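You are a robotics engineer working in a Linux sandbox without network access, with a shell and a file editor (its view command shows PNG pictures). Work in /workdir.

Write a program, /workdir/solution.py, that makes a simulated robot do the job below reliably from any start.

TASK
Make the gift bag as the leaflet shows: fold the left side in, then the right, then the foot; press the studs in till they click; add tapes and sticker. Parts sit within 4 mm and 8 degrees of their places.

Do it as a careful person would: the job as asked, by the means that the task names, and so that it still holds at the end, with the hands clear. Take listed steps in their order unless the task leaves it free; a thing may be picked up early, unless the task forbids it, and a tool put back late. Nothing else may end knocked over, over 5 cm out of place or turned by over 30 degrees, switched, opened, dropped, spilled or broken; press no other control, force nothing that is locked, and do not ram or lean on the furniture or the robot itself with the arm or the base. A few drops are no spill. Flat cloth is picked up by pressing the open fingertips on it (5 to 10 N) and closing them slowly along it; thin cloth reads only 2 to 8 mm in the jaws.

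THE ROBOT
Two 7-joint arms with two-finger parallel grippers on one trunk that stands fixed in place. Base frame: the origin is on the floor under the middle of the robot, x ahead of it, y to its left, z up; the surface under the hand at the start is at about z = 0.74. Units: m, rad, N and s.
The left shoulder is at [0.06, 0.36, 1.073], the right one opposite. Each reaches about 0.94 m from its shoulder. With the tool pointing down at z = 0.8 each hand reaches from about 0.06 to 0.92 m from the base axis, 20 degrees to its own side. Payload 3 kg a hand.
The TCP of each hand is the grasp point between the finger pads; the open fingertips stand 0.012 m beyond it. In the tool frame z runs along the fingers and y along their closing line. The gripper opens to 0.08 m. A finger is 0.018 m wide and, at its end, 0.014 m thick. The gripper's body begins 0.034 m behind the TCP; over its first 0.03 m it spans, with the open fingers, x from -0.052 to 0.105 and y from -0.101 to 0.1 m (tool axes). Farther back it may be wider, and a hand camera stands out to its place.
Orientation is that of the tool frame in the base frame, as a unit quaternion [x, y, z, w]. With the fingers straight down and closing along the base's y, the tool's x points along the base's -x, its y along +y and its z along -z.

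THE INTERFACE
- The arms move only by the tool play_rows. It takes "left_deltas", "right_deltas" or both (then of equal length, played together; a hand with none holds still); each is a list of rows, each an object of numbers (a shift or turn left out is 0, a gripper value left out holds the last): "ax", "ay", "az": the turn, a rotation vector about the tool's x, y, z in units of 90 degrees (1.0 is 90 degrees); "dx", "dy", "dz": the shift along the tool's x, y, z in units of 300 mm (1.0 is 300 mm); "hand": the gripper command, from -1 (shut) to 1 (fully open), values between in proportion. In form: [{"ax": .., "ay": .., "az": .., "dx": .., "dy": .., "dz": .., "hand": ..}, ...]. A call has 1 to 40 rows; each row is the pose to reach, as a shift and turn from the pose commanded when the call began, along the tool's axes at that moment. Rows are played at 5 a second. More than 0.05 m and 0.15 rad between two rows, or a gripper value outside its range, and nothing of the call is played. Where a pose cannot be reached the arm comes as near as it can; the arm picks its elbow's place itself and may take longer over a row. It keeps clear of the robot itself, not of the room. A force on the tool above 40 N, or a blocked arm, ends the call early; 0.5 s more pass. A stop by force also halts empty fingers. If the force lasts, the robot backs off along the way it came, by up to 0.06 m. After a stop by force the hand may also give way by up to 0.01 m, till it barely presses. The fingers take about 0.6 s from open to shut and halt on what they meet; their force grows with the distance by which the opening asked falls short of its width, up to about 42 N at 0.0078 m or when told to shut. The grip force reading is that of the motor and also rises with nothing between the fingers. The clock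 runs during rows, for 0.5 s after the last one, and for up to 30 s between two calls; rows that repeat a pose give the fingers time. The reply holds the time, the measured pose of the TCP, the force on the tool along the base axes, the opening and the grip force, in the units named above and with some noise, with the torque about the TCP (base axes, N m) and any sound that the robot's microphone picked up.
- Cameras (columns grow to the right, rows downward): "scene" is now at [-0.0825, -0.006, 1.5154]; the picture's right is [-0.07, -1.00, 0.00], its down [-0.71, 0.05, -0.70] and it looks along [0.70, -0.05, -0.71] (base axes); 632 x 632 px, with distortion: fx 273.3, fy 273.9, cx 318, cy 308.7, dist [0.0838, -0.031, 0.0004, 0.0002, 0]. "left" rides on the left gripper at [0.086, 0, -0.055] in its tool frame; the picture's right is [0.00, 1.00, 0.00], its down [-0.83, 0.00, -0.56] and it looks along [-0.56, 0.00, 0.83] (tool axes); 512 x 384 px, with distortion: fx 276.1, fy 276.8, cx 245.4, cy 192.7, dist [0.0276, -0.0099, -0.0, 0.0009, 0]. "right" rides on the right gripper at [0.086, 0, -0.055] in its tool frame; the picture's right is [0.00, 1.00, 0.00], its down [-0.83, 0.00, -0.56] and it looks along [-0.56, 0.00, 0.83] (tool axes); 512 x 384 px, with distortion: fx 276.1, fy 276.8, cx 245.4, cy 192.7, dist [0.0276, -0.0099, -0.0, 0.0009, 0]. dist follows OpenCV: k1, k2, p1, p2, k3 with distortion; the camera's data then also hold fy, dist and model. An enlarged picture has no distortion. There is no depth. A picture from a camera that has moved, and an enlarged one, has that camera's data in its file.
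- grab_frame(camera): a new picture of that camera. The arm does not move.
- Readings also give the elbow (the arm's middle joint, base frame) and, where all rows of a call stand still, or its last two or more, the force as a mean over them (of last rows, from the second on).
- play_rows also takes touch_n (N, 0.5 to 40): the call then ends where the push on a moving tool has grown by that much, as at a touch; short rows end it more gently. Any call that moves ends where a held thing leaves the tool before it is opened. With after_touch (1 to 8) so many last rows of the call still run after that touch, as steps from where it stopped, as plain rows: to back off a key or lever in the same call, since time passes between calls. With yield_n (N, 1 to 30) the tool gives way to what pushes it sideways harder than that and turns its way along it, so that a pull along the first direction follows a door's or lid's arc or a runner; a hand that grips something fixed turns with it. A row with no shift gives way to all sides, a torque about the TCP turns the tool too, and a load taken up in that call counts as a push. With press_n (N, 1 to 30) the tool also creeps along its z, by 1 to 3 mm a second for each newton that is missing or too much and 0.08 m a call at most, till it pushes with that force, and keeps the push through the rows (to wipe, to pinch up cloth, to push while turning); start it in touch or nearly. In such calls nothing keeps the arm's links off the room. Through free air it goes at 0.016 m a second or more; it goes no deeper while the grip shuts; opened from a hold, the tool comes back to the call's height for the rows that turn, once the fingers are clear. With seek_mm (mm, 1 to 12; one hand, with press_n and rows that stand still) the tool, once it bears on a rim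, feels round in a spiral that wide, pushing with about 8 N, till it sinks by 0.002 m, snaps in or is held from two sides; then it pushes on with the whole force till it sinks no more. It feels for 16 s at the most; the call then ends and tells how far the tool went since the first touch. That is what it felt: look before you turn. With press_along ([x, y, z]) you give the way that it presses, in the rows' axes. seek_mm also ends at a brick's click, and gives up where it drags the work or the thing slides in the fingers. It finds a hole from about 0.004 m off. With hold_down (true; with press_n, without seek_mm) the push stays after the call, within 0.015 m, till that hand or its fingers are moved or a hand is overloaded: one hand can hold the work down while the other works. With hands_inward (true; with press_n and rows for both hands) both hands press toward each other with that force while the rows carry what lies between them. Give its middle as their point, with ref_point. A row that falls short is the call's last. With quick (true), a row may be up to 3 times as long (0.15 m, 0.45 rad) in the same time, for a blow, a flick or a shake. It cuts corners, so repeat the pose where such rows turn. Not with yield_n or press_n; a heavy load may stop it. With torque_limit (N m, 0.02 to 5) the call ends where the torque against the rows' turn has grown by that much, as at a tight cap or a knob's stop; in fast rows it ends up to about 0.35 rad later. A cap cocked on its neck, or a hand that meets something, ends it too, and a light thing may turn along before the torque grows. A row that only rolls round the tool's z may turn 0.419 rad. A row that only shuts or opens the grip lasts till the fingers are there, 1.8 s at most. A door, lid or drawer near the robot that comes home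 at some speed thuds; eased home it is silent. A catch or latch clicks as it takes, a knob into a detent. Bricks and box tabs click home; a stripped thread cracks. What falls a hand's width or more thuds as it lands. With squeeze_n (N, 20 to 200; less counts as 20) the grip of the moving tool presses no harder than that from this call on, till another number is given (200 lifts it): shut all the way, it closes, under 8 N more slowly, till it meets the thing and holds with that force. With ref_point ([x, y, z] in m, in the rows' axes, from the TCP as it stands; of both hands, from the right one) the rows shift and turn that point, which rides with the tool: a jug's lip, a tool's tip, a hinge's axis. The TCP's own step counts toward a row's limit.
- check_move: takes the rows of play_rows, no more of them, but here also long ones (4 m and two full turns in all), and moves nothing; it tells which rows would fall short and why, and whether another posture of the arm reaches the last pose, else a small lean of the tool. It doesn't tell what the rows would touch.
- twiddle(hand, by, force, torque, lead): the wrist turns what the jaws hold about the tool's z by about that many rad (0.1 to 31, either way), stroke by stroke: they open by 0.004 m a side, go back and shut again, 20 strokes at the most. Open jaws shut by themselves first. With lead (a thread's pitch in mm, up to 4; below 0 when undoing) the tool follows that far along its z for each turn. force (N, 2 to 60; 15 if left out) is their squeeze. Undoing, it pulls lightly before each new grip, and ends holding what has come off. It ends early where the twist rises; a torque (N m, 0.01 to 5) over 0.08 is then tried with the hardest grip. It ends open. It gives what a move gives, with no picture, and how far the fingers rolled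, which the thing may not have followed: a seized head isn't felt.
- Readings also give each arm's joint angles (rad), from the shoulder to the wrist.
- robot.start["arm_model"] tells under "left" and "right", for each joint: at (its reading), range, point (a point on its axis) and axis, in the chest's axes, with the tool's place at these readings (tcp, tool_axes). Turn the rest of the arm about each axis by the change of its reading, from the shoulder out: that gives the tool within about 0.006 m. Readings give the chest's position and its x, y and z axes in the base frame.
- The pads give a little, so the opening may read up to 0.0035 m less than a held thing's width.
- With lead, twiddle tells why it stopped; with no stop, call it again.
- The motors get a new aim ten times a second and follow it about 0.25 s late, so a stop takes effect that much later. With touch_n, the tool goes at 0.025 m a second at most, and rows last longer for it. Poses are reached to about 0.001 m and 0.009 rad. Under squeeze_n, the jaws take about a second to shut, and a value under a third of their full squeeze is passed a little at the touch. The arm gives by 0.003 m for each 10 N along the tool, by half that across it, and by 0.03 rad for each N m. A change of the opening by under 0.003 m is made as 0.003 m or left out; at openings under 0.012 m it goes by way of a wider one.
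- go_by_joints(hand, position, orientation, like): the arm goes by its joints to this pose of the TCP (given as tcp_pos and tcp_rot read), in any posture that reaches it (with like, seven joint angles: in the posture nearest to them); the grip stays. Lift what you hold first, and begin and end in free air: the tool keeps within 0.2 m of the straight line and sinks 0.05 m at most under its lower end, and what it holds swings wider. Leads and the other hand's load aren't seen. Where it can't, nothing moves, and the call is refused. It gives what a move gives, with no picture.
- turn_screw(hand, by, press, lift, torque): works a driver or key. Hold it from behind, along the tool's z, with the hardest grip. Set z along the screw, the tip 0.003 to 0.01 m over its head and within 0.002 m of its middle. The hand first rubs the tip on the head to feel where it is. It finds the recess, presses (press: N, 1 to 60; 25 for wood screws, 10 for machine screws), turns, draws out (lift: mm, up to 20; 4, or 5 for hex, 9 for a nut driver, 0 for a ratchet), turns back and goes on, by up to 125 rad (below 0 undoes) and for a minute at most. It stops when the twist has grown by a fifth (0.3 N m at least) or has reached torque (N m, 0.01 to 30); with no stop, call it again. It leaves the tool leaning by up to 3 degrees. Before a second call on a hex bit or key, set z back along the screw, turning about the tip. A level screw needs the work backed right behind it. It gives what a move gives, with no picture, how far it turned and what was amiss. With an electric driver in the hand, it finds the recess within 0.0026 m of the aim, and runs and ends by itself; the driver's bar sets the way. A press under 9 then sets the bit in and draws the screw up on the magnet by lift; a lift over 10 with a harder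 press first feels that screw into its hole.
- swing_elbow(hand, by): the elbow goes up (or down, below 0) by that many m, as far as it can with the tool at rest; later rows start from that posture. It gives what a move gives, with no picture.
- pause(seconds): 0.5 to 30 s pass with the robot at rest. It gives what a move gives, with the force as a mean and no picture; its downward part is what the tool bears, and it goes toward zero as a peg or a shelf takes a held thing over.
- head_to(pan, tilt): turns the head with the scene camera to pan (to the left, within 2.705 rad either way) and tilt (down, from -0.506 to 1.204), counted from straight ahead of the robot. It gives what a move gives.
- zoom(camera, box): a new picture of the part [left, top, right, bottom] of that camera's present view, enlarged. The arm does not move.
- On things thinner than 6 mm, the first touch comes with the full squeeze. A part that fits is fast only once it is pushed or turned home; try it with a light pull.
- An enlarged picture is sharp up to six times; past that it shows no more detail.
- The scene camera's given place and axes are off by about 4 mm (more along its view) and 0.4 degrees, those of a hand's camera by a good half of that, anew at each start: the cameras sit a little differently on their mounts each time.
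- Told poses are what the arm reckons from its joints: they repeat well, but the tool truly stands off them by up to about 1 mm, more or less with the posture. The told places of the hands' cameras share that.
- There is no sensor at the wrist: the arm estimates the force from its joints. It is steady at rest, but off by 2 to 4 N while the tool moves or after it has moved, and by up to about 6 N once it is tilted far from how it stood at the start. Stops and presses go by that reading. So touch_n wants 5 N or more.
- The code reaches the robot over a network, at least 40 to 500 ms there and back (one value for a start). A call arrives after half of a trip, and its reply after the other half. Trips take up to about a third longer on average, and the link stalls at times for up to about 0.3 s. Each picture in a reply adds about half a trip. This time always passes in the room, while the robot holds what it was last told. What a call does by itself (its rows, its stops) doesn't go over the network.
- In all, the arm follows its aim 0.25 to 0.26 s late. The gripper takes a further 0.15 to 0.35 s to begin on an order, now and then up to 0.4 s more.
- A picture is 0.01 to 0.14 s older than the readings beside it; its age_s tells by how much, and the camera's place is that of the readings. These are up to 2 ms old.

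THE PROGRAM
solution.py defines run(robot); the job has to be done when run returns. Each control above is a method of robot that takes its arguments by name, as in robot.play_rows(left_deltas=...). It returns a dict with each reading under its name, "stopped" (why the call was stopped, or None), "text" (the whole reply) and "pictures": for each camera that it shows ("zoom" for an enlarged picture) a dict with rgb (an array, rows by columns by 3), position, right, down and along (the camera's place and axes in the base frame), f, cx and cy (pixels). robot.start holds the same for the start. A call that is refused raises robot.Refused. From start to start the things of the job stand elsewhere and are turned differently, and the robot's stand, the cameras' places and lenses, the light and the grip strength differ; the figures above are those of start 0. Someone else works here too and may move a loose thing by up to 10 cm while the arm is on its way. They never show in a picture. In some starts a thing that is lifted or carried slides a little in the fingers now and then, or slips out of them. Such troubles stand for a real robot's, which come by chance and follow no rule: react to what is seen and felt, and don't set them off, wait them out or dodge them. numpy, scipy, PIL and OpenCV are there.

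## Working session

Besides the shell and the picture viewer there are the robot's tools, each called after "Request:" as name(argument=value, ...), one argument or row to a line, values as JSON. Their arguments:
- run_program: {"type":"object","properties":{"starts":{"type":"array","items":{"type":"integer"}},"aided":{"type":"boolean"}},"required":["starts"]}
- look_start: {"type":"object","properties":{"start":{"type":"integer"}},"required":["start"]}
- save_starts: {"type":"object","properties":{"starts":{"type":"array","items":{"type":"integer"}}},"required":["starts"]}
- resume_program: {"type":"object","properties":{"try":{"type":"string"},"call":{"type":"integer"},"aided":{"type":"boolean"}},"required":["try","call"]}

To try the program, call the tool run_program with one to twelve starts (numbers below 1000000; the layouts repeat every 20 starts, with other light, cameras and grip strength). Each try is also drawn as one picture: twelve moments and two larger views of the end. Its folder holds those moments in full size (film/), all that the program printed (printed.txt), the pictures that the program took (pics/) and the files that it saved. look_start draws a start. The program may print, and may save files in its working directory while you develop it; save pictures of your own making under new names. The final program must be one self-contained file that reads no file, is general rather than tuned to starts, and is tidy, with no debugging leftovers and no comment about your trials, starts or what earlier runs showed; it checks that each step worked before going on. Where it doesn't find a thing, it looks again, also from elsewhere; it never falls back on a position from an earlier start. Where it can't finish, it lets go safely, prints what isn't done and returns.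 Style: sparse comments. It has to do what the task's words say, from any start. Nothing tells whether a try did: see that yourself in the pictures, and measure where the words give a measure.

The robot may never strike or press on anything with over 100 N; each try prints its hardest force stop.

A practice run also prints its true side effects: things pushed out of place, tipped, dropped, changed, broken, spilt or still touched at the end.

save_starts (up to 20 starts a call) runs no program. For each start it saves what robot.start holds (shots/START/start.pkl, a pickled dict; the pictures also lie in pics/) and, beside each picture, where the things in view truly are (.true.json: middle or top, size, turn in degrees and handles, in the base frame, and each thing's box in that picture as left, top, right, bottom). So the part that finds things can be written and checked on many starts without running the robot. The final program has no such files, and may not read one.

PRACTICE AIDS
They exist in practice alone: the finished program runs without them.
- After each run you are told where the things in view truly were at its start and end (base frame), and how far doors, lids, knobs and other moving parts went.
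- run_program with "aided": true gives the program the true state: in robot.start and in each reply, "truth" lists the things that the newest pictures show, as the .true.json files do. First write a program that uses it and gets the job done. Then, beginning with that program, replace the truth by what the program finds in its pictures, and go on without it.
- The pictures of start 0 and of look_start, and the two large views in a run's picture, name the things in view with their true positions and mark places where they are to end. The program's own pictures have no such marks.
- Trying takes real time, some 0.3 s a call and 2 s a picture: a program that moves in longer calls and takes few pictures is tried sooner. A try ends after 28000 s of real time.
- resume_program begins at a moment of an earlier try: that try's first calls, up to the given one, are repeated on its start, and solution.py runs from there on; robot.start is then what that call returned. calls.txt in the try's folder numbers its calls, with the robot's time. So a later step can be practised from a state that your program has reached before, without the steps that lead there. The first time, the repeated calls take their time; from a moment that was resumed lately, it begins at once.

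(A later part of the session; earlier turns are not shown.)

```bash
cd /workdir && wc -l src/*.py && cat src/10_math.py src/40_arm.py
```

```text
  141 src/10_math.py
  174 src/20_view.py
  195 src/30_sheet.py
  134 src/35_parts.py
  203 src/40_arm.py
  202 src/50_table.py
  141 src/55_loose.py
  103 src/60_fold.py
   76 src/70_studs.py
  191 src/80_tapes.py
 1560 total
"""Gift bag: fold the three flaps, press in the studs, add the tapes and the sticker."""
from functools import cached_property
from itertools import product

import cv2
import numpy as np
from scipy.spatial.transform import Rotation
from scipy.stats import siegelslopes

X, Y, Z = np.eye(3)
NO_POINTS = np.zeros((0, 3))
rad, deg = np.radians, np.degrees

TABLE_Z = 0.74
WORK_AREA = np.array(list(product((0.22, 0.98), (-0.56, 0.52), [TABLE_Z])))

# The bag's frame: u to the right, v from the foot to the mouth.
HALF_U, HALF_V = 0.08, 0.11
SIDE, FOOT, FOOT_TAPER = 0.092, 0.04, 0.006
LEFT_FLAP, RIGHT_FLAP, FOOT_FLAP = range(3)
FLAP_NAMES = ("left side", "right side", "foot")
HINGE_RISE = (0.0003, 0.001, 0.002)
OPEN_ANGLES = rad([20.0, 20.0, 32.0])
STUD_PLACES = ((0.0, -0.09), (-0.055, -0.09), (0.055, -0.09))
# Name, colour, length, width and place along v.
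LABELS = (("first tape", "white", 0.06, 0.019, -0.035), ("second tape", "white", 0.06, 0.019, 0.08),
          ("sticker", "purple", 0.052, 0.03, 0.023))


class Trouble(Exception):
    """A step can't go on as planned."""


def unit(v):
    return np.asarray(v, float) / (np.linalg.norm(v) + 1e-12)


def turn(vector):
    return Rotation.from_rotvec(vector).as_matrix()


def heading(angle):
    return np.array([np.cos(angle), np.sin(angle), 0.0])


def azimuth(v):
    return np.arctan2(v[1], v[0])


def apart(a, b):
    """The level distance between two points."""
    return np.hypot(*(a - b)[:2])


def wrap(angle, centre=0.0):
    return centre + (angle - centre + np.pi) % (2 * np.pi) - np.pi


def ramp(x, low, high):
    return np.clip((x - low) / (high - low), 0.0, 1.0)


def nth(items, k):
    return items[min(k, len(items) - 1)]


def disc(size):
    return cv2.getStructuringElement(cv2.MORPH_ELLIPSE, (size, size))


def blobs(mask, least=1):
    """The pixels (column, row) of each connected patch, largest first."""
    count, labels, stats, _ = cv2.connectedComponentsWithStats(mask.astype(np.uint8))
    order = sorted(range(1, count), key=lambda k: -stats[k, 4])
    return [np.argwhere(labels == k)[:, ::-1].astype(float) for k in order if stats[k, 4] >= least]


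def depth_in(polygon, points):
    """How far each point lies inside a convex polygon."""
    polygon = np.asarray(polygon)[:, :2]
    edges = np.roll(polygon, -1, axis=0) - polygon
    normals = np.c_[-edges[:, 1], edges[:, 0]] / (np.linalg.norm(edges, axis=1, keepdims=True) + 1e-12)
    if np.sum(normals * (polygon.mean(0) - polygon)) < 0:
        normals = -normals
    return (np.asarray(points)[..., :2] @ normals.T - np.sum(normals * polygon, axis=1)).min(-1)


def solve(misses, x, width, rounds=5):
    """Robust least squares. Misses and unknowns come in units of their spread; misses beyond `width` count little."""
    for _ in range(rounds):
        miss = misses(x)
        slopes = np.array([misses(x + 1e-3 * step) - miss for step in np.eye(len(x))]) / 1e-3
        weighted = slopes / (1 + (miss / width) ** 2) ** 1.5
        x = x - np.linalg.solve(weighted @ slopes.T + np.eye(len(x)), weighted @ miss + x)
    return x


class Pose:
    """A place with three axes (columns). Adding a vector shifts it."""

    def __init__(self, at, axes):
        self.at, self.axes = np.array(at, float), np.array(axes, float)

    def __add__(self, shift):
        return Pose(self.at + shift, self.axes)

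    def world(self, points):
        return self.at + np.asarray(points) @ self.axes.T

    def local(self, points):
        return (points - self.at) @ self.axes

    def turn_to(self, other):
        return Rotation.from_matrix(self.axes.T @ other.axes).as_rotvec()


class Box:
    """A box between two corners in the axes of a pose."""

    def __init__(self, pose, low, high):
        self.pose, self.low, self.high = pose, np.minimum(low, high), np.maximum(low, high)

    def points(self, spacing=1.0):
        counts = np.ceil((self.high - self.low) / spacing).astype(int) + 1
        lattice = np.array(list(product(*map(np.linspace, self.low, self.high, counts))))
        return self.pose.world(lattice[np.any(np.isclose(lattice, self.low) | np.isclose(lattice, self.high), axis=1)])

    def gap(self, cloud):
        """The distance to the nearest point of a cloud; below zero where that lies inside."""
        beyond = np.abs(self.pose.local(cloud) - (self.high + self.low) / 2) - (self.high - self.low) / 2
        return (np.linalg.norm(np.maximum(beyond, 0), axis=1) + np.minimum(beyond.max(1), 0)).min(initial=1.0)

    def blocks(self, eye, points, margin=0.0):
        """Which points it hides from an eye."""
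        start, rays = self.pose.local(eye), (points - eye) @ self.pose.axes + 1e-12
        ends = np.sort([(self.low - margin - start) / rays, (self.high + margin - start) / rays], axis=0)
        return np.maximum(ends[0].max(-1), 0.0) < np.minimum(ends[1].min(-1), 1.0)


def clearance(boxes, cloud):
    return min(box.gap(cloud) for box in boxes)


# ---------------------------------------------------------------- the robot

TIP = 0.012
WIDE = 0.08
REST_JOINTS = (0.1, -0.59, -0.38, 2.52, -0.22, 1.18, -0.13)


def pointing(yaw=0.0, pitch=0.0, roll=0.0):
    """Tool axes with the fingers down. At no yaw the camera is on the robot's side; pitch raises it."""
    return turn(Z * yaw) @ np.diag([-1.0, 1.0, -1.0]) @ turn(Y * pitch) @ turn(X * roll)


def placing(point, axes, target):
    """The pose that brings a point of the tool to a target."""
    return Pose(target - axes @ np.asarray(point, float), axes)


def hand_boxes(pose, width):
    """The fingers (the first four boxes), the body, the camera and the wrist."""
    fingers = [((-half, side * width / 2, near), (half, side * (width / 2 + thick), far)) for side in (-1, 1)
               for half, thick, near, far in ((0.009, 0.014, -0.012, TIP), (0.011, 0.027, -0.034, -0.012))]
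    return [Box(pose, low, high) for low, high in fingers + [((-0.033, -0.102, -0.11), (0.033, 0.102, -0.034)),
                                                            ((0.0, -0.035, -0.11), (0.106, 0.035, -0.034)),
                                                            ((-0.06, -0.06, -0.26), (0.06, 0.06, -0.11))]]


def surface(boxes, spacing=0.012):
    return np.vstack([box.points(spacing) for box in boxes])


def between(start, way, step):
    """Poses along straight legs, at most `step` apart."""
    poses = []
    for a, b in zip([start] + way, way):
        twist = a.turn_to(b)
        count = int(max(np.linalg.norm(b.at - a.at) / step, np.linalg.norm(twist) / min(0.14, 20 * step)) + 0.999) or 1
        poses += [Pose(a.at + (b.at - a.at) * k / count, a.axes @ turn(twist * k / count)) for k in range(1, count + 1)]
    return poses


class Arm:
    def __init__(self, rig, side, sign):
        self.rig, self.side, self.sign = rig, side, sign
        self.shoulder = np.array([0.06, 0.36 * sign, 1.073])
        self.rest = Pose((0.42, 0.48 * sign, 1.1), pointing())
        self.aim = self.pose

    def read(self, name):
        return self.rig.readings[f"{self.side}_{name}"]

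    @property
    def pose(self):
        return Pose(self.read("tcp_pos"), Rotation.from_quat(self.read("tcp_rot")).as_matrix())

    @property
    def width(self):
        return self.read("width")

    @property
    def load(self):
        return self.read("contact_force")[2]

    def links(self):
        """Points round the upper arm and round the forearm."""
        ball = 0.085 * np.array([unit(corner) for corner in product((-1, 0, 1), repeat=3)])
        joints = self.shoulder, np.array(self.read("elbow")), self.pose.world(-0.207 * Z)
        return [np.vstack([a + ball, b + ball]) for a, b in zip(joints, joints[1:])]

    def settle(self):
        """Brings the elbow of a resting arm back over its shoulder, out of the head's view."""
        if np.abs(np.subtract(self.read("joint angles"), REST_JOINTS)).max() > 0.45:
            self.rig.call("go_by_joints", hand=self.side, position=self.rest.at.tolist(),
                          orientation=Rotation.from_matrix(self.rest.axes).as_quat().tolist(), like=list(REST_JOINTS))
            self.aim = self.pose

    def yaw(self, pose):
        """The hand's turn about the vertical, within the range that its wrist has."""
        _, _, z, w = Rotation.from_matrix(pose.axes @ pointing().T).as_quat()
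        return wrap(2 * np.arctan2(z, w), -1.22 * self.sign)

    def span(self, pose):
        x, y, z = pose.local(self.shoulder)
        return np.hypot(np.hypot(x, y) - 0.088, z + 0.207)

    def slack(self, pose):
        """How far the wrist is from the limits of its reach; from the near one, also with the hand lifted."""
        return min(0.715 - self.span(pose), self.span(pose) - 0.185, self.span(pose + Z * 0.1) - 0.185)

    def can_turn(self, pose):
        return -3.45 < self.sign * (self.yaw(pose) - azimuth(pose.world(-0.207 * Z) - self.shoulder)) < 1.9

    def row(self, pose, width):
        numbers = np.r_[self.aim.local(pose.at) / 0.3, self.aim.turn_to(pose) / (np.pi / 2)]
        row = dict(zip(("dx", "dy", "dz", "ax", "ay", "az"), numbers.tolist()))
        return row if width is None else {**row, "hand": float(2 * width / WIDE - 1)}

    def move(self, *way, step=0.045, width=None, **options):
        self.rig.play({self: list(way)}, step, {self: width}, **options)

    def grip(self, width):
        self.move(self.aim, width=width)

    def press(self, touch, force):
        """Comes down to a pose in which the tool just touches, and bears on it with about that force."""
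        self.move(touch + Z * 0.005, step=0.012)
        idle, depth = self.load, 0.0
        while self.load - idle < force - 2.0:
            if depth > 0.018:
                raise Trouble("the hand finds nothing to press on")
            depth += max(0.0002 * (force - max(self.load - idle, 0.0)), 0.0008)
            self.move(touch + Z * -depth, step=0.002)

    def route(self, goal, cloud, low):
        """A way to a pose that keeps over the obstacles, and at least at height `low`."""
        start, yaws = self.aim, (self.yaw(self.aim), self.yaw(goal))
        if apart(start.at, goal.at) < 0.02 and np.linalg.norm(start.turn_to(goal)) < 0.1:
            return [goal]

        def room(poses):
            return min(clearance(hand_boxes(pose, self.width), cloud) for pose in poses)

        wanted = min(0.025, room([start, goal]) - 0.002)
        for top in low + np.array([0.0, 0.05, 0.1, 0.17, 0.27]):
            way = [pose + Z * max(top - pose.at[2], 0.0) for pose in (start, goal)]
            if abs(yaws[1] - yaws[0]) > 2.0:
                middle = Pose((way[0].at + way[1].at) / 2, pointing(np.mean(yaws)))
                way.insert(1, middle)
            if room(between(way[0], way[1:], 0.03)) >= wanted:
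                break
        return way + [goal]


class Rig:
    """The robot's calls, with the latest readings and how the cameras sit."""

    def __init__(self, robot):
        self.robot, self.readings, self.clicks = robot, robot.start, 0
        self.arms = self.left, self.right = Arm(self, "left", 1), Arm(self, "right", -1)
        self.mounts = {camera: np.zeros(6) for camera in ("left", "right", "scene")}
        self.tints, self.gaze = {}, None
        self.lenses = {camera: View(robot.start["pictures"][camera], camera, np.zeros(6)) for camera in self.mounts}

    def call(self, name, **arguments):
        try:
            reply = getattr(self.robot, name)(**arguments)
        except self.robot.Refused as refusal:
            raise Trouble(f"{name} was refused: {refusal}") from None
        if "left_tcp_pos" in reply:
            self.readings = reply
        self.clicks += any(line.startswith("heard") and ("snap" in line or "click" in line) for line in reply["text"].splitlines())
        return reply

    def play(self, ways, step, widths, **options):
        """Moves hands along their ways. A hand's width is one for all rows, or one for each."""
        tracks = {arm: between(arm.aim, way, step) for arm, way in ways.items()}
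        length = max(map(len, tracks.values()))
        for first in range(0, length, 40):
            numbers = range(first, min(first + 40, length))
            rows = {f"{arm.side}_deltas": [arm.row(nth(track, k), nth(np.atleast_1d(widths.get(arm)), k)) for k in numbers]
                    for arm, track in tracks.items()}
            stopped = self.call("play_rows", **rows, **options)["stopped"]
            for arm, track in tracks.items():
                arm.aim = arm.pose if stopped else nth(track, numbers[-1])
            if stopped:
                raise Trouble(f"the move stopped ({stopped})")

    def travel(self, goals, cloud, low, widths):
        """Takes hands through free air and checks that they got there."""
        for limit in (0.0015, 0.004):
            self.play({arm: arm.route(goal, cloud, low) for arm, goal in goals.items()}, 0.045, widths)
            goals = {arm: goal for arm, goal in goals.items()
                     if np.linalg.norm(arm.pose.at - goal.at) + 0.08 * np.linalg.norm(arm.pose.turn_to(goal)) > limit + 0.001}
            if not goals:
                return
            for arm in goals:
                arm.aim = arm.pose
        raise Trouble("a hand doesn't get to its place")

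    def turn_head(self, gaze):
        if gaze != self.gaze:
            self.call("head_to", pan=gaze[0], tilt=gaze[1])
            self.gaze, self.lenses["scene"] = gaze, self.picture("scene")

    def picture(self, camera, around=None):
        """A new view, enlarged round some points if they are given. What the arms cover is hidden in it."""
        if around is None:
            picture = self.call("grab_frame", camera=camera)["pictures"][camera]
        else:
            lens = self.lenses[camera]
            if camera != "scene":
                around = lens.told.world(CAMERA.local(getattr(self, camera).pose.local(around)))
            pixels, size = lens.project(around), np.array(lens.hidden.shape[::-1])
            half = size * np.clip(np.max(np.ptp(pixels, axis=0) / size), 0.17, 0.99) / 2
            middle = np.clip((pixels.min(0) + pixels.max(0)) / 2, half, size - half)
            picture = self.call("zoom", camera=camera, box=np.r_[middle - half, middle + half].astype(int).tolist())["pictures"]["zoom"]
        view = View(picture, camera, self.mounts[camera], self.tints.get(camera))
        self.tints.setdefault(camera, view.tint)
        boxes = [box for arm in self.arms for box in hand_boxes(arm.pose, arm.width)[:4 if arm.side == camera else None]]
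        links = [link for arm in self.arms if arm.side != camera for link in arm.links()]
        view.hidden = view.cover([box.points(0.04) for box in boxes] + links, 4)
        return view
```

```bash
cd /workdir && cat src/50_table.py src/55_loose.py
```

```text
# ---------------------------------------------------------------- keeping track of the table

GAZES = ((0.0, 0.9), (0.0, 0.75), (0.25, 0.9), (-0.25, 0.9))


class Workplace:
    """Knows where things lie, looks at them, and moves the hands among them."""

    def __init__(self, robot):
        self.rig = Rig(robot)
        self.left, self.right = self.rig.arms
        self.table_z, self.table, self.overview = TABLE_Z, None, None
        self.sheet, self.fixtures, self.studs = None, {}, []
        self.unsure_flap = None
        self.filled, self.carrying, self.flaws = [], {}, []

    def fixed(self):
        """Points on the fixtures, on the strips' free ends and on the wall behind the table."""
        boxes = list(self.fixtures.values())
        if "tape holder" in self.fixtures:
            boxes.append(Box(self.fixtures["tape holder"].pose, (-0.052, -0.08, RACK_TOP), (0.0, 0.08, RACK_TOP)))
        back = self.table[:, 0].max() + 0.01
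        wall = Box(Pose(Z * self.table_z, np.eye(3)), (back, -0.7, 0.0), (back, 0.7, 0.45))
        return np.vstack([box.points(0.012) for box in boxes] + [wall.points(0.04)])

    def obstacles(self, but=None):
        studs = [Stud(place).points() for place in self.studs if but is None or apart(place, but) > 0.012]
        return np.vstack([self.fixed()] + studs)

    def bag_boxes(self, sheet):
        frame = Pose(sheet.centre, np.c_[sheet.u, sheet.v, Z])
        return sheet.boxes() + [Box(frame, (u - 0.007, v - 0.007, 0), (u + 0.007, v + 0.007, 0.015)) for u, v in self.filled]

    def everything(self):
        if self.sheet is None:
            return NO_POINTS
        return np.vstack([self.obstacles(), surface(self.bag_boxes(self.sheet))])

    def travel(self, arm, goal, width=None, low=0.07):
        """Takes one hand to a pose while the other rests."""
        other = self.left if arm is self.right else self.right
        self.park([other])
        self.rig.travel({arm: goal}, self.everything(), self.table_z + low, {arm: width})

    def park(self, arms):
        goals = {arm: arm.rest for arm in arms if np.linalg.norm(arm.aim.at - arm.rest.at) > 0.005}
        if goals:
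            low = self.table_z + (0.1 if self.sheet else 0.36)
            self.rig.travel(goals, self.everything(), low, {})
        for arm in goals:
            arm.settle()

    def picture(self, camera, around=None):
        """A view in which all that lies beyond the table is hidden."""
        view = self.rig.picture(camera, around)
        rows, columns = np.indices(view.hidden.shape)[:, ::4, ::4]
        ground = view.meet(view.rays(np.dstack([columns, rows]).astype(float)), self.table_z)
        beyond = (depth_in(self.table, ground) < 0).reshape(rows.shape).astype(np.uint8)
        view.hidden |= cv2.resize(beyond, view.hidden.shape[::-1], interpolation=cv2.INTER_NEAREST) > 0
        return view

    def survey(self):
        """Parks the hands and maps the table with the head's camera."""
        self.park(self.rig.arms)
        for gaze in GAZES:
            self.rig.turn_head(gaze)
            view = self.overview = self.rig.picture("scene", WORK_AREA)
            self.table = find_table(view, self.table_z)
            view.hidden = view.hidden | ~view.cover([self.table], 1)
            if self.locate_sheet(view):
                break
        else:
            raise Trouble("the sheet isn't to be seen")
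        unseen = view.hidden
        view.hidden = unseen | view.cover(self.sheet.faces(), 2)
        for name in FIXTURES:
            box = find_fixture(view, name, self.table_z, self.fixtures.get(name))
            if box:
                self.fixtures[name] = box
                view.hidden |= view.cover([box.points()], 1)
        view.hidden = unseen
        self.studs = []
        self.note_studs(view, 0.3)
        if len(self.studs) + len(self.filled) < len(STUD_PLACES):
            near_holder = list(product(self.sheet.centre[0] + np.array([-0.15, 0.15]), (-0.2, 0.48), [self.table_z]))
            self.note_studs(self.picture("scene", np.array(near_holder)), 0.15)

    def locate_sheet(self, view):
        if self.sheet is None:
            anywhere = [Sheet([*WORK_AREA.mean(0)[:2], self.table_z + 0.001, yaw, *OPEN_ANGLES]) for yaw in (-np.pi / 2, np.pi / 2)]
            searches = [(anywhere, 0.5, np.pi / 2)]
        else:
            flap = self.unsure_flap
            states = [self.sheet] if flap is None else [self.sheet.bent(flap, a) for a in (OPEN_ANGLES[flap], 1.8, 2.55, 3.05)]
            searches = [(states, 0.13, 0.56), (states, 0.45, 1.2)]
        for guesses, span, swing in searches:
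            sheet, share = find_sheet(view, guesses, span, swing)
            if self.unsure_flap is not None:
                sheet, share = fit_sheet([view], read_angle([view], sheet, self.unsure_flap))
            if share > 0.4:
                self.sheet = sheet
                return True
        return False

    def note_studs(self, view, least):
        """Adds the loose studs that a view shows."""
        printed = [box for name, box in self.fixtures.items() if name != "tape holder"]
        for place, _ in gold_patches(view, self.table_z + 0.009, least):
            known = self.studs + [self.sheet.at(u, v) for u, v in self.filled]
            if (depth_in(self.table, place) > 0 and all(apart(place, spot) > 0.015 for spot in known)
                    and not any(box.blocks(view.eye.at, place[None], -0.002 * (box.low[1] < 0))[0] for box in printed)):
                self.studs.append(place)

    def viewpoint(self, arm, target, distance, yaw, taken=()):
        """A free pose near that yaw from which the hand's camera has the target in its middle, or None."""
        cloud = self.everything()
        for change, pitch, factor in sorted(product((0, -0.25, 0.25, -0.5, 0.5), (0, -0.2, 0.2, -0.4), (1.0, 1.2)),
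                                            key=lambda option: abs(option[0]) + abs(option[1]) + option[2]):
            pose = placing(CAMERA.world(Z * distance * factor), pointing(yaw + change, pitch), target)
            if (arm.slack(pose) > 0.02 and arm.can_turn(pose) and clearance(hand_boxes(pose, WIDE), cloud) > 0.02
                    and all(abs(wrap(yaw + change - other)) > 0.6 for other in taken)):
                return pose
        return None

    def looks(self, arm, target, distance, yaws, around=None, width=None):
        """Views of a target, one from each side that the hand can get to."""
        taken = []
        for yaw in yaws:
            pose = self.viewpoint(arm, target, distance, yaw, taken)
            if pose is not None:
                self.travel(arm, pose, width)
                taken.append(arm.yaw(pose))
                yield self.picture(arm.side, around)

    def calibrate(self):
        """Finds how the three cameras sit and how high the table is, by looking at the sheet from all sides."""
        self.survey()
        sheet = self.sheet
        views = [self.picture("scene", np.vstack(sheet.faces()) + 0.2 * (np.vstack(sheet.faces()) - sheet.centre))]
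        for arm in self.rig.arms:
            views += self.looks(arm, sheet.centre, 0.3, arm.sign * np.array([-1.2, 0.0, 1.2]), width=WIDE)
        mounts, sheet, shares = fit_mounts(views, sheet)
        if len(mounts) < 3 or min(shares) < 0.45:
            raise Trouble("the views of the sheet don't agree")
        self.rig.mounts, self.sheet, self.table_z = mounts, sheet, sheet.centre[2] - 0.001

    def refit(self, views, reaches=(0.012, 0.005, 0.0025)):
        """Corrects the sheet's place from close views."""
        sheet, share = fit_sheet(views, self.sheet, reaches)
        if share < 0.45:
            raise Trouble("the sheet isn't where it was")
        self.sheet = sheet

    def confirm_sheet(self, arm):
        seen, share = fit_sheet([self.picture(arm.side)], self.sheet, (0.005, 0.0025))
        if share < 0.45 or apart(seen.centre, self.sheet.centre) > 0.006:
            raise Trouble("the sheet has moved")

    def free_shift(self, cloud, sheets, hands, supports, clutter=NO_POINTS):
        """The shortest shift of the sheet that leaves room for a step. Gives it, its cost, and the room as things are.

        The step takes the sheet through `sheets` and the arms through `hands` (arm, pose, width); `supports` must stay on the table.
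        """
        crowd = np.vstack([cloud, clutter])
        own, swept = self.bag_boxes(self.sheet), [box for sheet in sheets for box in self.bag_boxes(sheet)]
        tools = [box for _, pose, width in hands for box in hand_boxes(pose, width)]

        def room(shift, floor):
            margin = min([depth_in(self.table, supports + shift).min() - 0.01] + [arm.slack(pose + shift) for arm, pose, _ in hands])
            for boxes, points in ((swept, crowd - shift), (tools, cloud - shift)):
                for box in boxes:
                    if margin < floor:
                        return margin
                    margin = min(margin, box.gap(points))
            return margin

        best, least = np.zeros(3), np.inf
        snug = min(clearance(own, cloud), 0.004) - 0.001
        for shift in sorted((X * x + Y * y for x, y in product(np.arange(-20, 21) / 100, np.arange(-30, 31) / 100)), key=np.linalg.norm):
            length = np.linalg.norm(shift)
            if length > least:
                break
            cost = length + 12 * max(0.022 - room(shift, 0.022 - (least - length) / 12), 0.0)
            if cost < least and all(clearance(own, cloud - shift * part) >= snug for part in (0.15, 0.3, 0.5, 0.75)):
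                best, least = shift, cost
        return best, least, room(np.zeros(3), -1.0)

    def drag(self, shift):
        """Slides the sheet along the table under shut fingertips."""
        layers = 0.0013 * np.sum(self.sheet.angles > 2.0)
        touch = placing(Z * TIP, pointing(), self.sheet.at(0, -0.005, layers))
        arm = max((arm for arm in self.rig.arms if arm not in self.carrying),
                  key=lambda arm: min(arm.slack(touch), arm.slack(touch + shift)))
        self.travel(arm, touch + Z * 0.09, 0.0)
        self.refit([self.picture(arm.side)])
        arm.press(touch, 15.0)
        arm.move(arm.aim + shift * 1.08, step=0.012)
        arm.move(arm.aim + Z * 0.012, arm.aim + Z * 0.05, step=0.012)
        self.sheet = self.sheet.moved(self.sheet.centre + shift, self.sheet.yaw)
        self.survey()


# ---------------------------------------------------------------- loose studs

STUD_WIDTH = 0.024


class Tidier(Workplace):
    held = None

    def examine(self, near):
        """Looks closely at a stud from two sides or more."""
        self.studs = [place for place in self.studs if apart(place, near) > 0.012] + [near]
        views, screens = [], self.sheet.boxes()[:3] + list(self.fixtures.values())
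        around = near + 0.035 * np.vstack([X, Y, -X, -Y])
        for view in self.looks(self.left, near, 0.19, (0.0, -1.3, 1.3, -2.5), around, STUD_WIDTH):
            found = [place for place, _ in gold_patches(view, near[2], 0.4) if apart(place, near) < 0.025]
            if found:
                views.append(view)
                place = min(found, key=lambda place: apart(place, near))
                stud = fit_stud(views[-3:], place, screens) if len(views) > 1 else None
                if stud:
                    self.studs[-1] = stud.centre
                    return stud
            elif depth_in(self.table, near) < 0 or clearance(screens, near[None]) > 0.04:
                break
        raise Trouble("the stud isn't to be seen there")

    def grasp_plan(self, stud):
        """The best pose in which to take a stud by its head, and the room that it leaves."""
        level = stud.tilt < rad(12) or stud.tilt > rad(165)
        yaws = [(yaw, 0.0005 * abs(yaw)) for yaw in np.arange(-15, 7) * np.pi / 12] if level else [
            (azimuth(-stud.axis), 0.0), (azimuth(stud.axis), 0.005)]
        cloud = np.vstack([self.obstacles(but=stud.centre), surface(self.sheet.boxes()[:3], 0.006)])
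        cloud = cloud[cloud[:, 2] > stud.centre[2] - 0.003]
        height = stud.extent(-Z)
        options = []
        for (yaw, penalty), pitch in product(yaws, rad([0, -12, 12, -24, 24])):
            across = -0.003 if stud.tilt + pitch > rad(20) else 0.002 if pitch < -0.3 else 0.0
            below = height - 0.001 - (0.009 + np.sign(pitch) * across) * abs(np.sin(pitch))
            depth = max(0.008, TIP - below / np.cos(pitch))
            pose = placing((across, 0, depth), pointing(yaw, pitch), stud.centre)
            if self.left.can_turn(pose):
                room = min(self.left.slack(pose), *(clearance(hand_boxes(pose + pose.axes[:, 2] * -lift, STUD_WIDTH), cloud)
                                                    for lift in (0.0, 0.02)))
                options.append((min(room, 0.008) - penalty - 0.012 * abs(pitch) - 1.5 * (depth - 0.008), room, pose))
        if not options:
            raise Trouble("the hand can't turn to the stud")
        _, room, pose = max(options, key=lambda option: option[0])
        return pose, room

    def pick(self, stud):
        arm = self.left
        pose, room = self.grasp_plan(stud)
        if room < 0.001 and self.free_from_sheet(stud, pose):
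            stud = self.examine(stud.centre)
            pose, room = self.grasp_plan(stud)
        back = -pose.axes[:, 2]
        self.travel(arm, pose + back * 0.055, STUD_WIDTH, 0.06)
        view = self.picture("left")
        if not any(apart(place, stud.centre) < 0.005 for place, _ in gold_patches(view, stud.centre[2], 0.3)):
            raise Trouble("the stud has gone")
        arm.move(pose + back * 0.015, step=0.02)
        arm.move(pose, step=0.006)
        arm.grip(0.0)
        self.studs = [place for place in self.studs if apart(place, stud.centre) > 0.012]
        self.held = Stud(pose.local(stud.centre) * (1, 0, 1), stud.axis @ pose.axes * (1, 0, 1))
        arm.move(pose + back * 0.015, pose + back * 0.04, step=0.015)
        if not self.holds_stud():
            raise Trouble("the fingers missed the stud")

    def holds_stud(self):
        if not 0.008 < self.left.width < 0.018:
            self.held = None
        return self.held is not None

    def free_from_sheet(self, stud, pose):
        """Drags the sheet off a stud that it crowds. Tells whether it did."""
        if depth_in(self.sheet.faces()[3], stud.centre) > -0.02 or stud.centre[2] > self.table_z + 0.013:
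            return False
        column = np.vstack([stud.centre + 0.02 * heading(k) + Z * h for k in np.arange(12) * np.pi / 6 for h in np.arange(5) / 100])
        shift, _, room = self.free_shift(self.obstacles(), [self.sheet], [], self.sheet.points(3, 0.5 * Sheet.PANEL), column)
        if room > 0.005 or not shift.any():
            return False
        self.drag(shift)
        return True

    def righting_pitch(self):
        """The tool's pitch at which the held stud stands upright."""
        return wrap(np.arctan2(self.held.axis[0], -self.held.axis[2]), rad(30))

    def set_aside(self):
        """Puts the held stud down on a free spot, as much nearer to upright as the wrist can bring it. Gives the spot."""
        arm, held = self.left, self.held
        pitch = self.righting_pitch()
        pitch = 0.0 if pitch < rad(-28) else pitch if pitch < rad(62) else min(pitch - rad(35), rad(68))
        axes = pointing(np.pi / 2 if pitch > rad(26) else 0.0, pitch)
        height = self.table_z + Stud(Z, axes @ held.axis).extent(-Z) + 0.0004
        cloud, holder = self.everything(), self.fixtures.get("stud holder")
        remote = max(self.sheet.centre[1] + 0.3, holder.pose.at[1] + 0.07 if holder else 0.0)

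        def cost(spot):
            pose = placing(held.centre, axes, spot)
            room = min(np.hypot(*(cloud - spot)[:, :2].T).min() - 0.035, depth_in(self.table, spot) - 0.08, arm.slack(pose) - 0.03,
                       clearance(hand_boxes(pose, STUD_WIDTH), cloud))
            return apart(spot, arm.aim.at) + 30 * max(0.015 - room, 0.0) + 3 * max(remote - spot[1], 0.0) + (not arm.can_turn(pose))

        spot = min((np.array([x, y, height]) for x, y in product(np.arange(0.36, 0.8, 0.02), np.arange(0.1, 0.45, 0.02))), key=cost)
        pose = placing(held.centre, axes, spot)
        self.travel(arm, pose + Z * 0.035, low=0.05)
        arm.move(pose + Z * 0.006, step=0.012)
        arm.move(pose, step=0.002)
        arm.grip(STUD_WIDTH)
        self.held = None
        arm.move(pose + Z * 0.015, pose + Z * 0.05, step=0.012)
        self.studs.append(spot)
        return spot

    def make_room(self, needs):
        """Clears studs away and drags the sheet till `needs()`, the last arguments of free_shift, are met."""
        for _ in range(10):
            crowding = [place for place in self.studs if max(depth_in(face, place) for face in self.sheet.faces()) > -0.02]
            crowding.sort(key=lambda place: apart(place, self.sheet.centre))
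            if not crowding:
                shift, cost, room = self.free_shift(self.obstacles(), *needs())
                if room > 0.01:
                    return
                if self.studs and cost > self.free_shift(self.fixed(), *needs())[1] + 0.08:
                    crowding = sorted(self.studs, key=lambda place: -self.free_shift(
                        np.vstack([self.fixed(), Stud(place).points()]), *needs())[1])
                elif np.linalg.norm(shift) > 0.008:
                    self.drag(shift)
                elif room > 0.002:
                    return
                else:
                    break
            if crowding:
                self.pick(self.examine(crowding[0]))
                self.set_aside()
                self.survey()
        raise Trouble("there is no room round the sheet")
```

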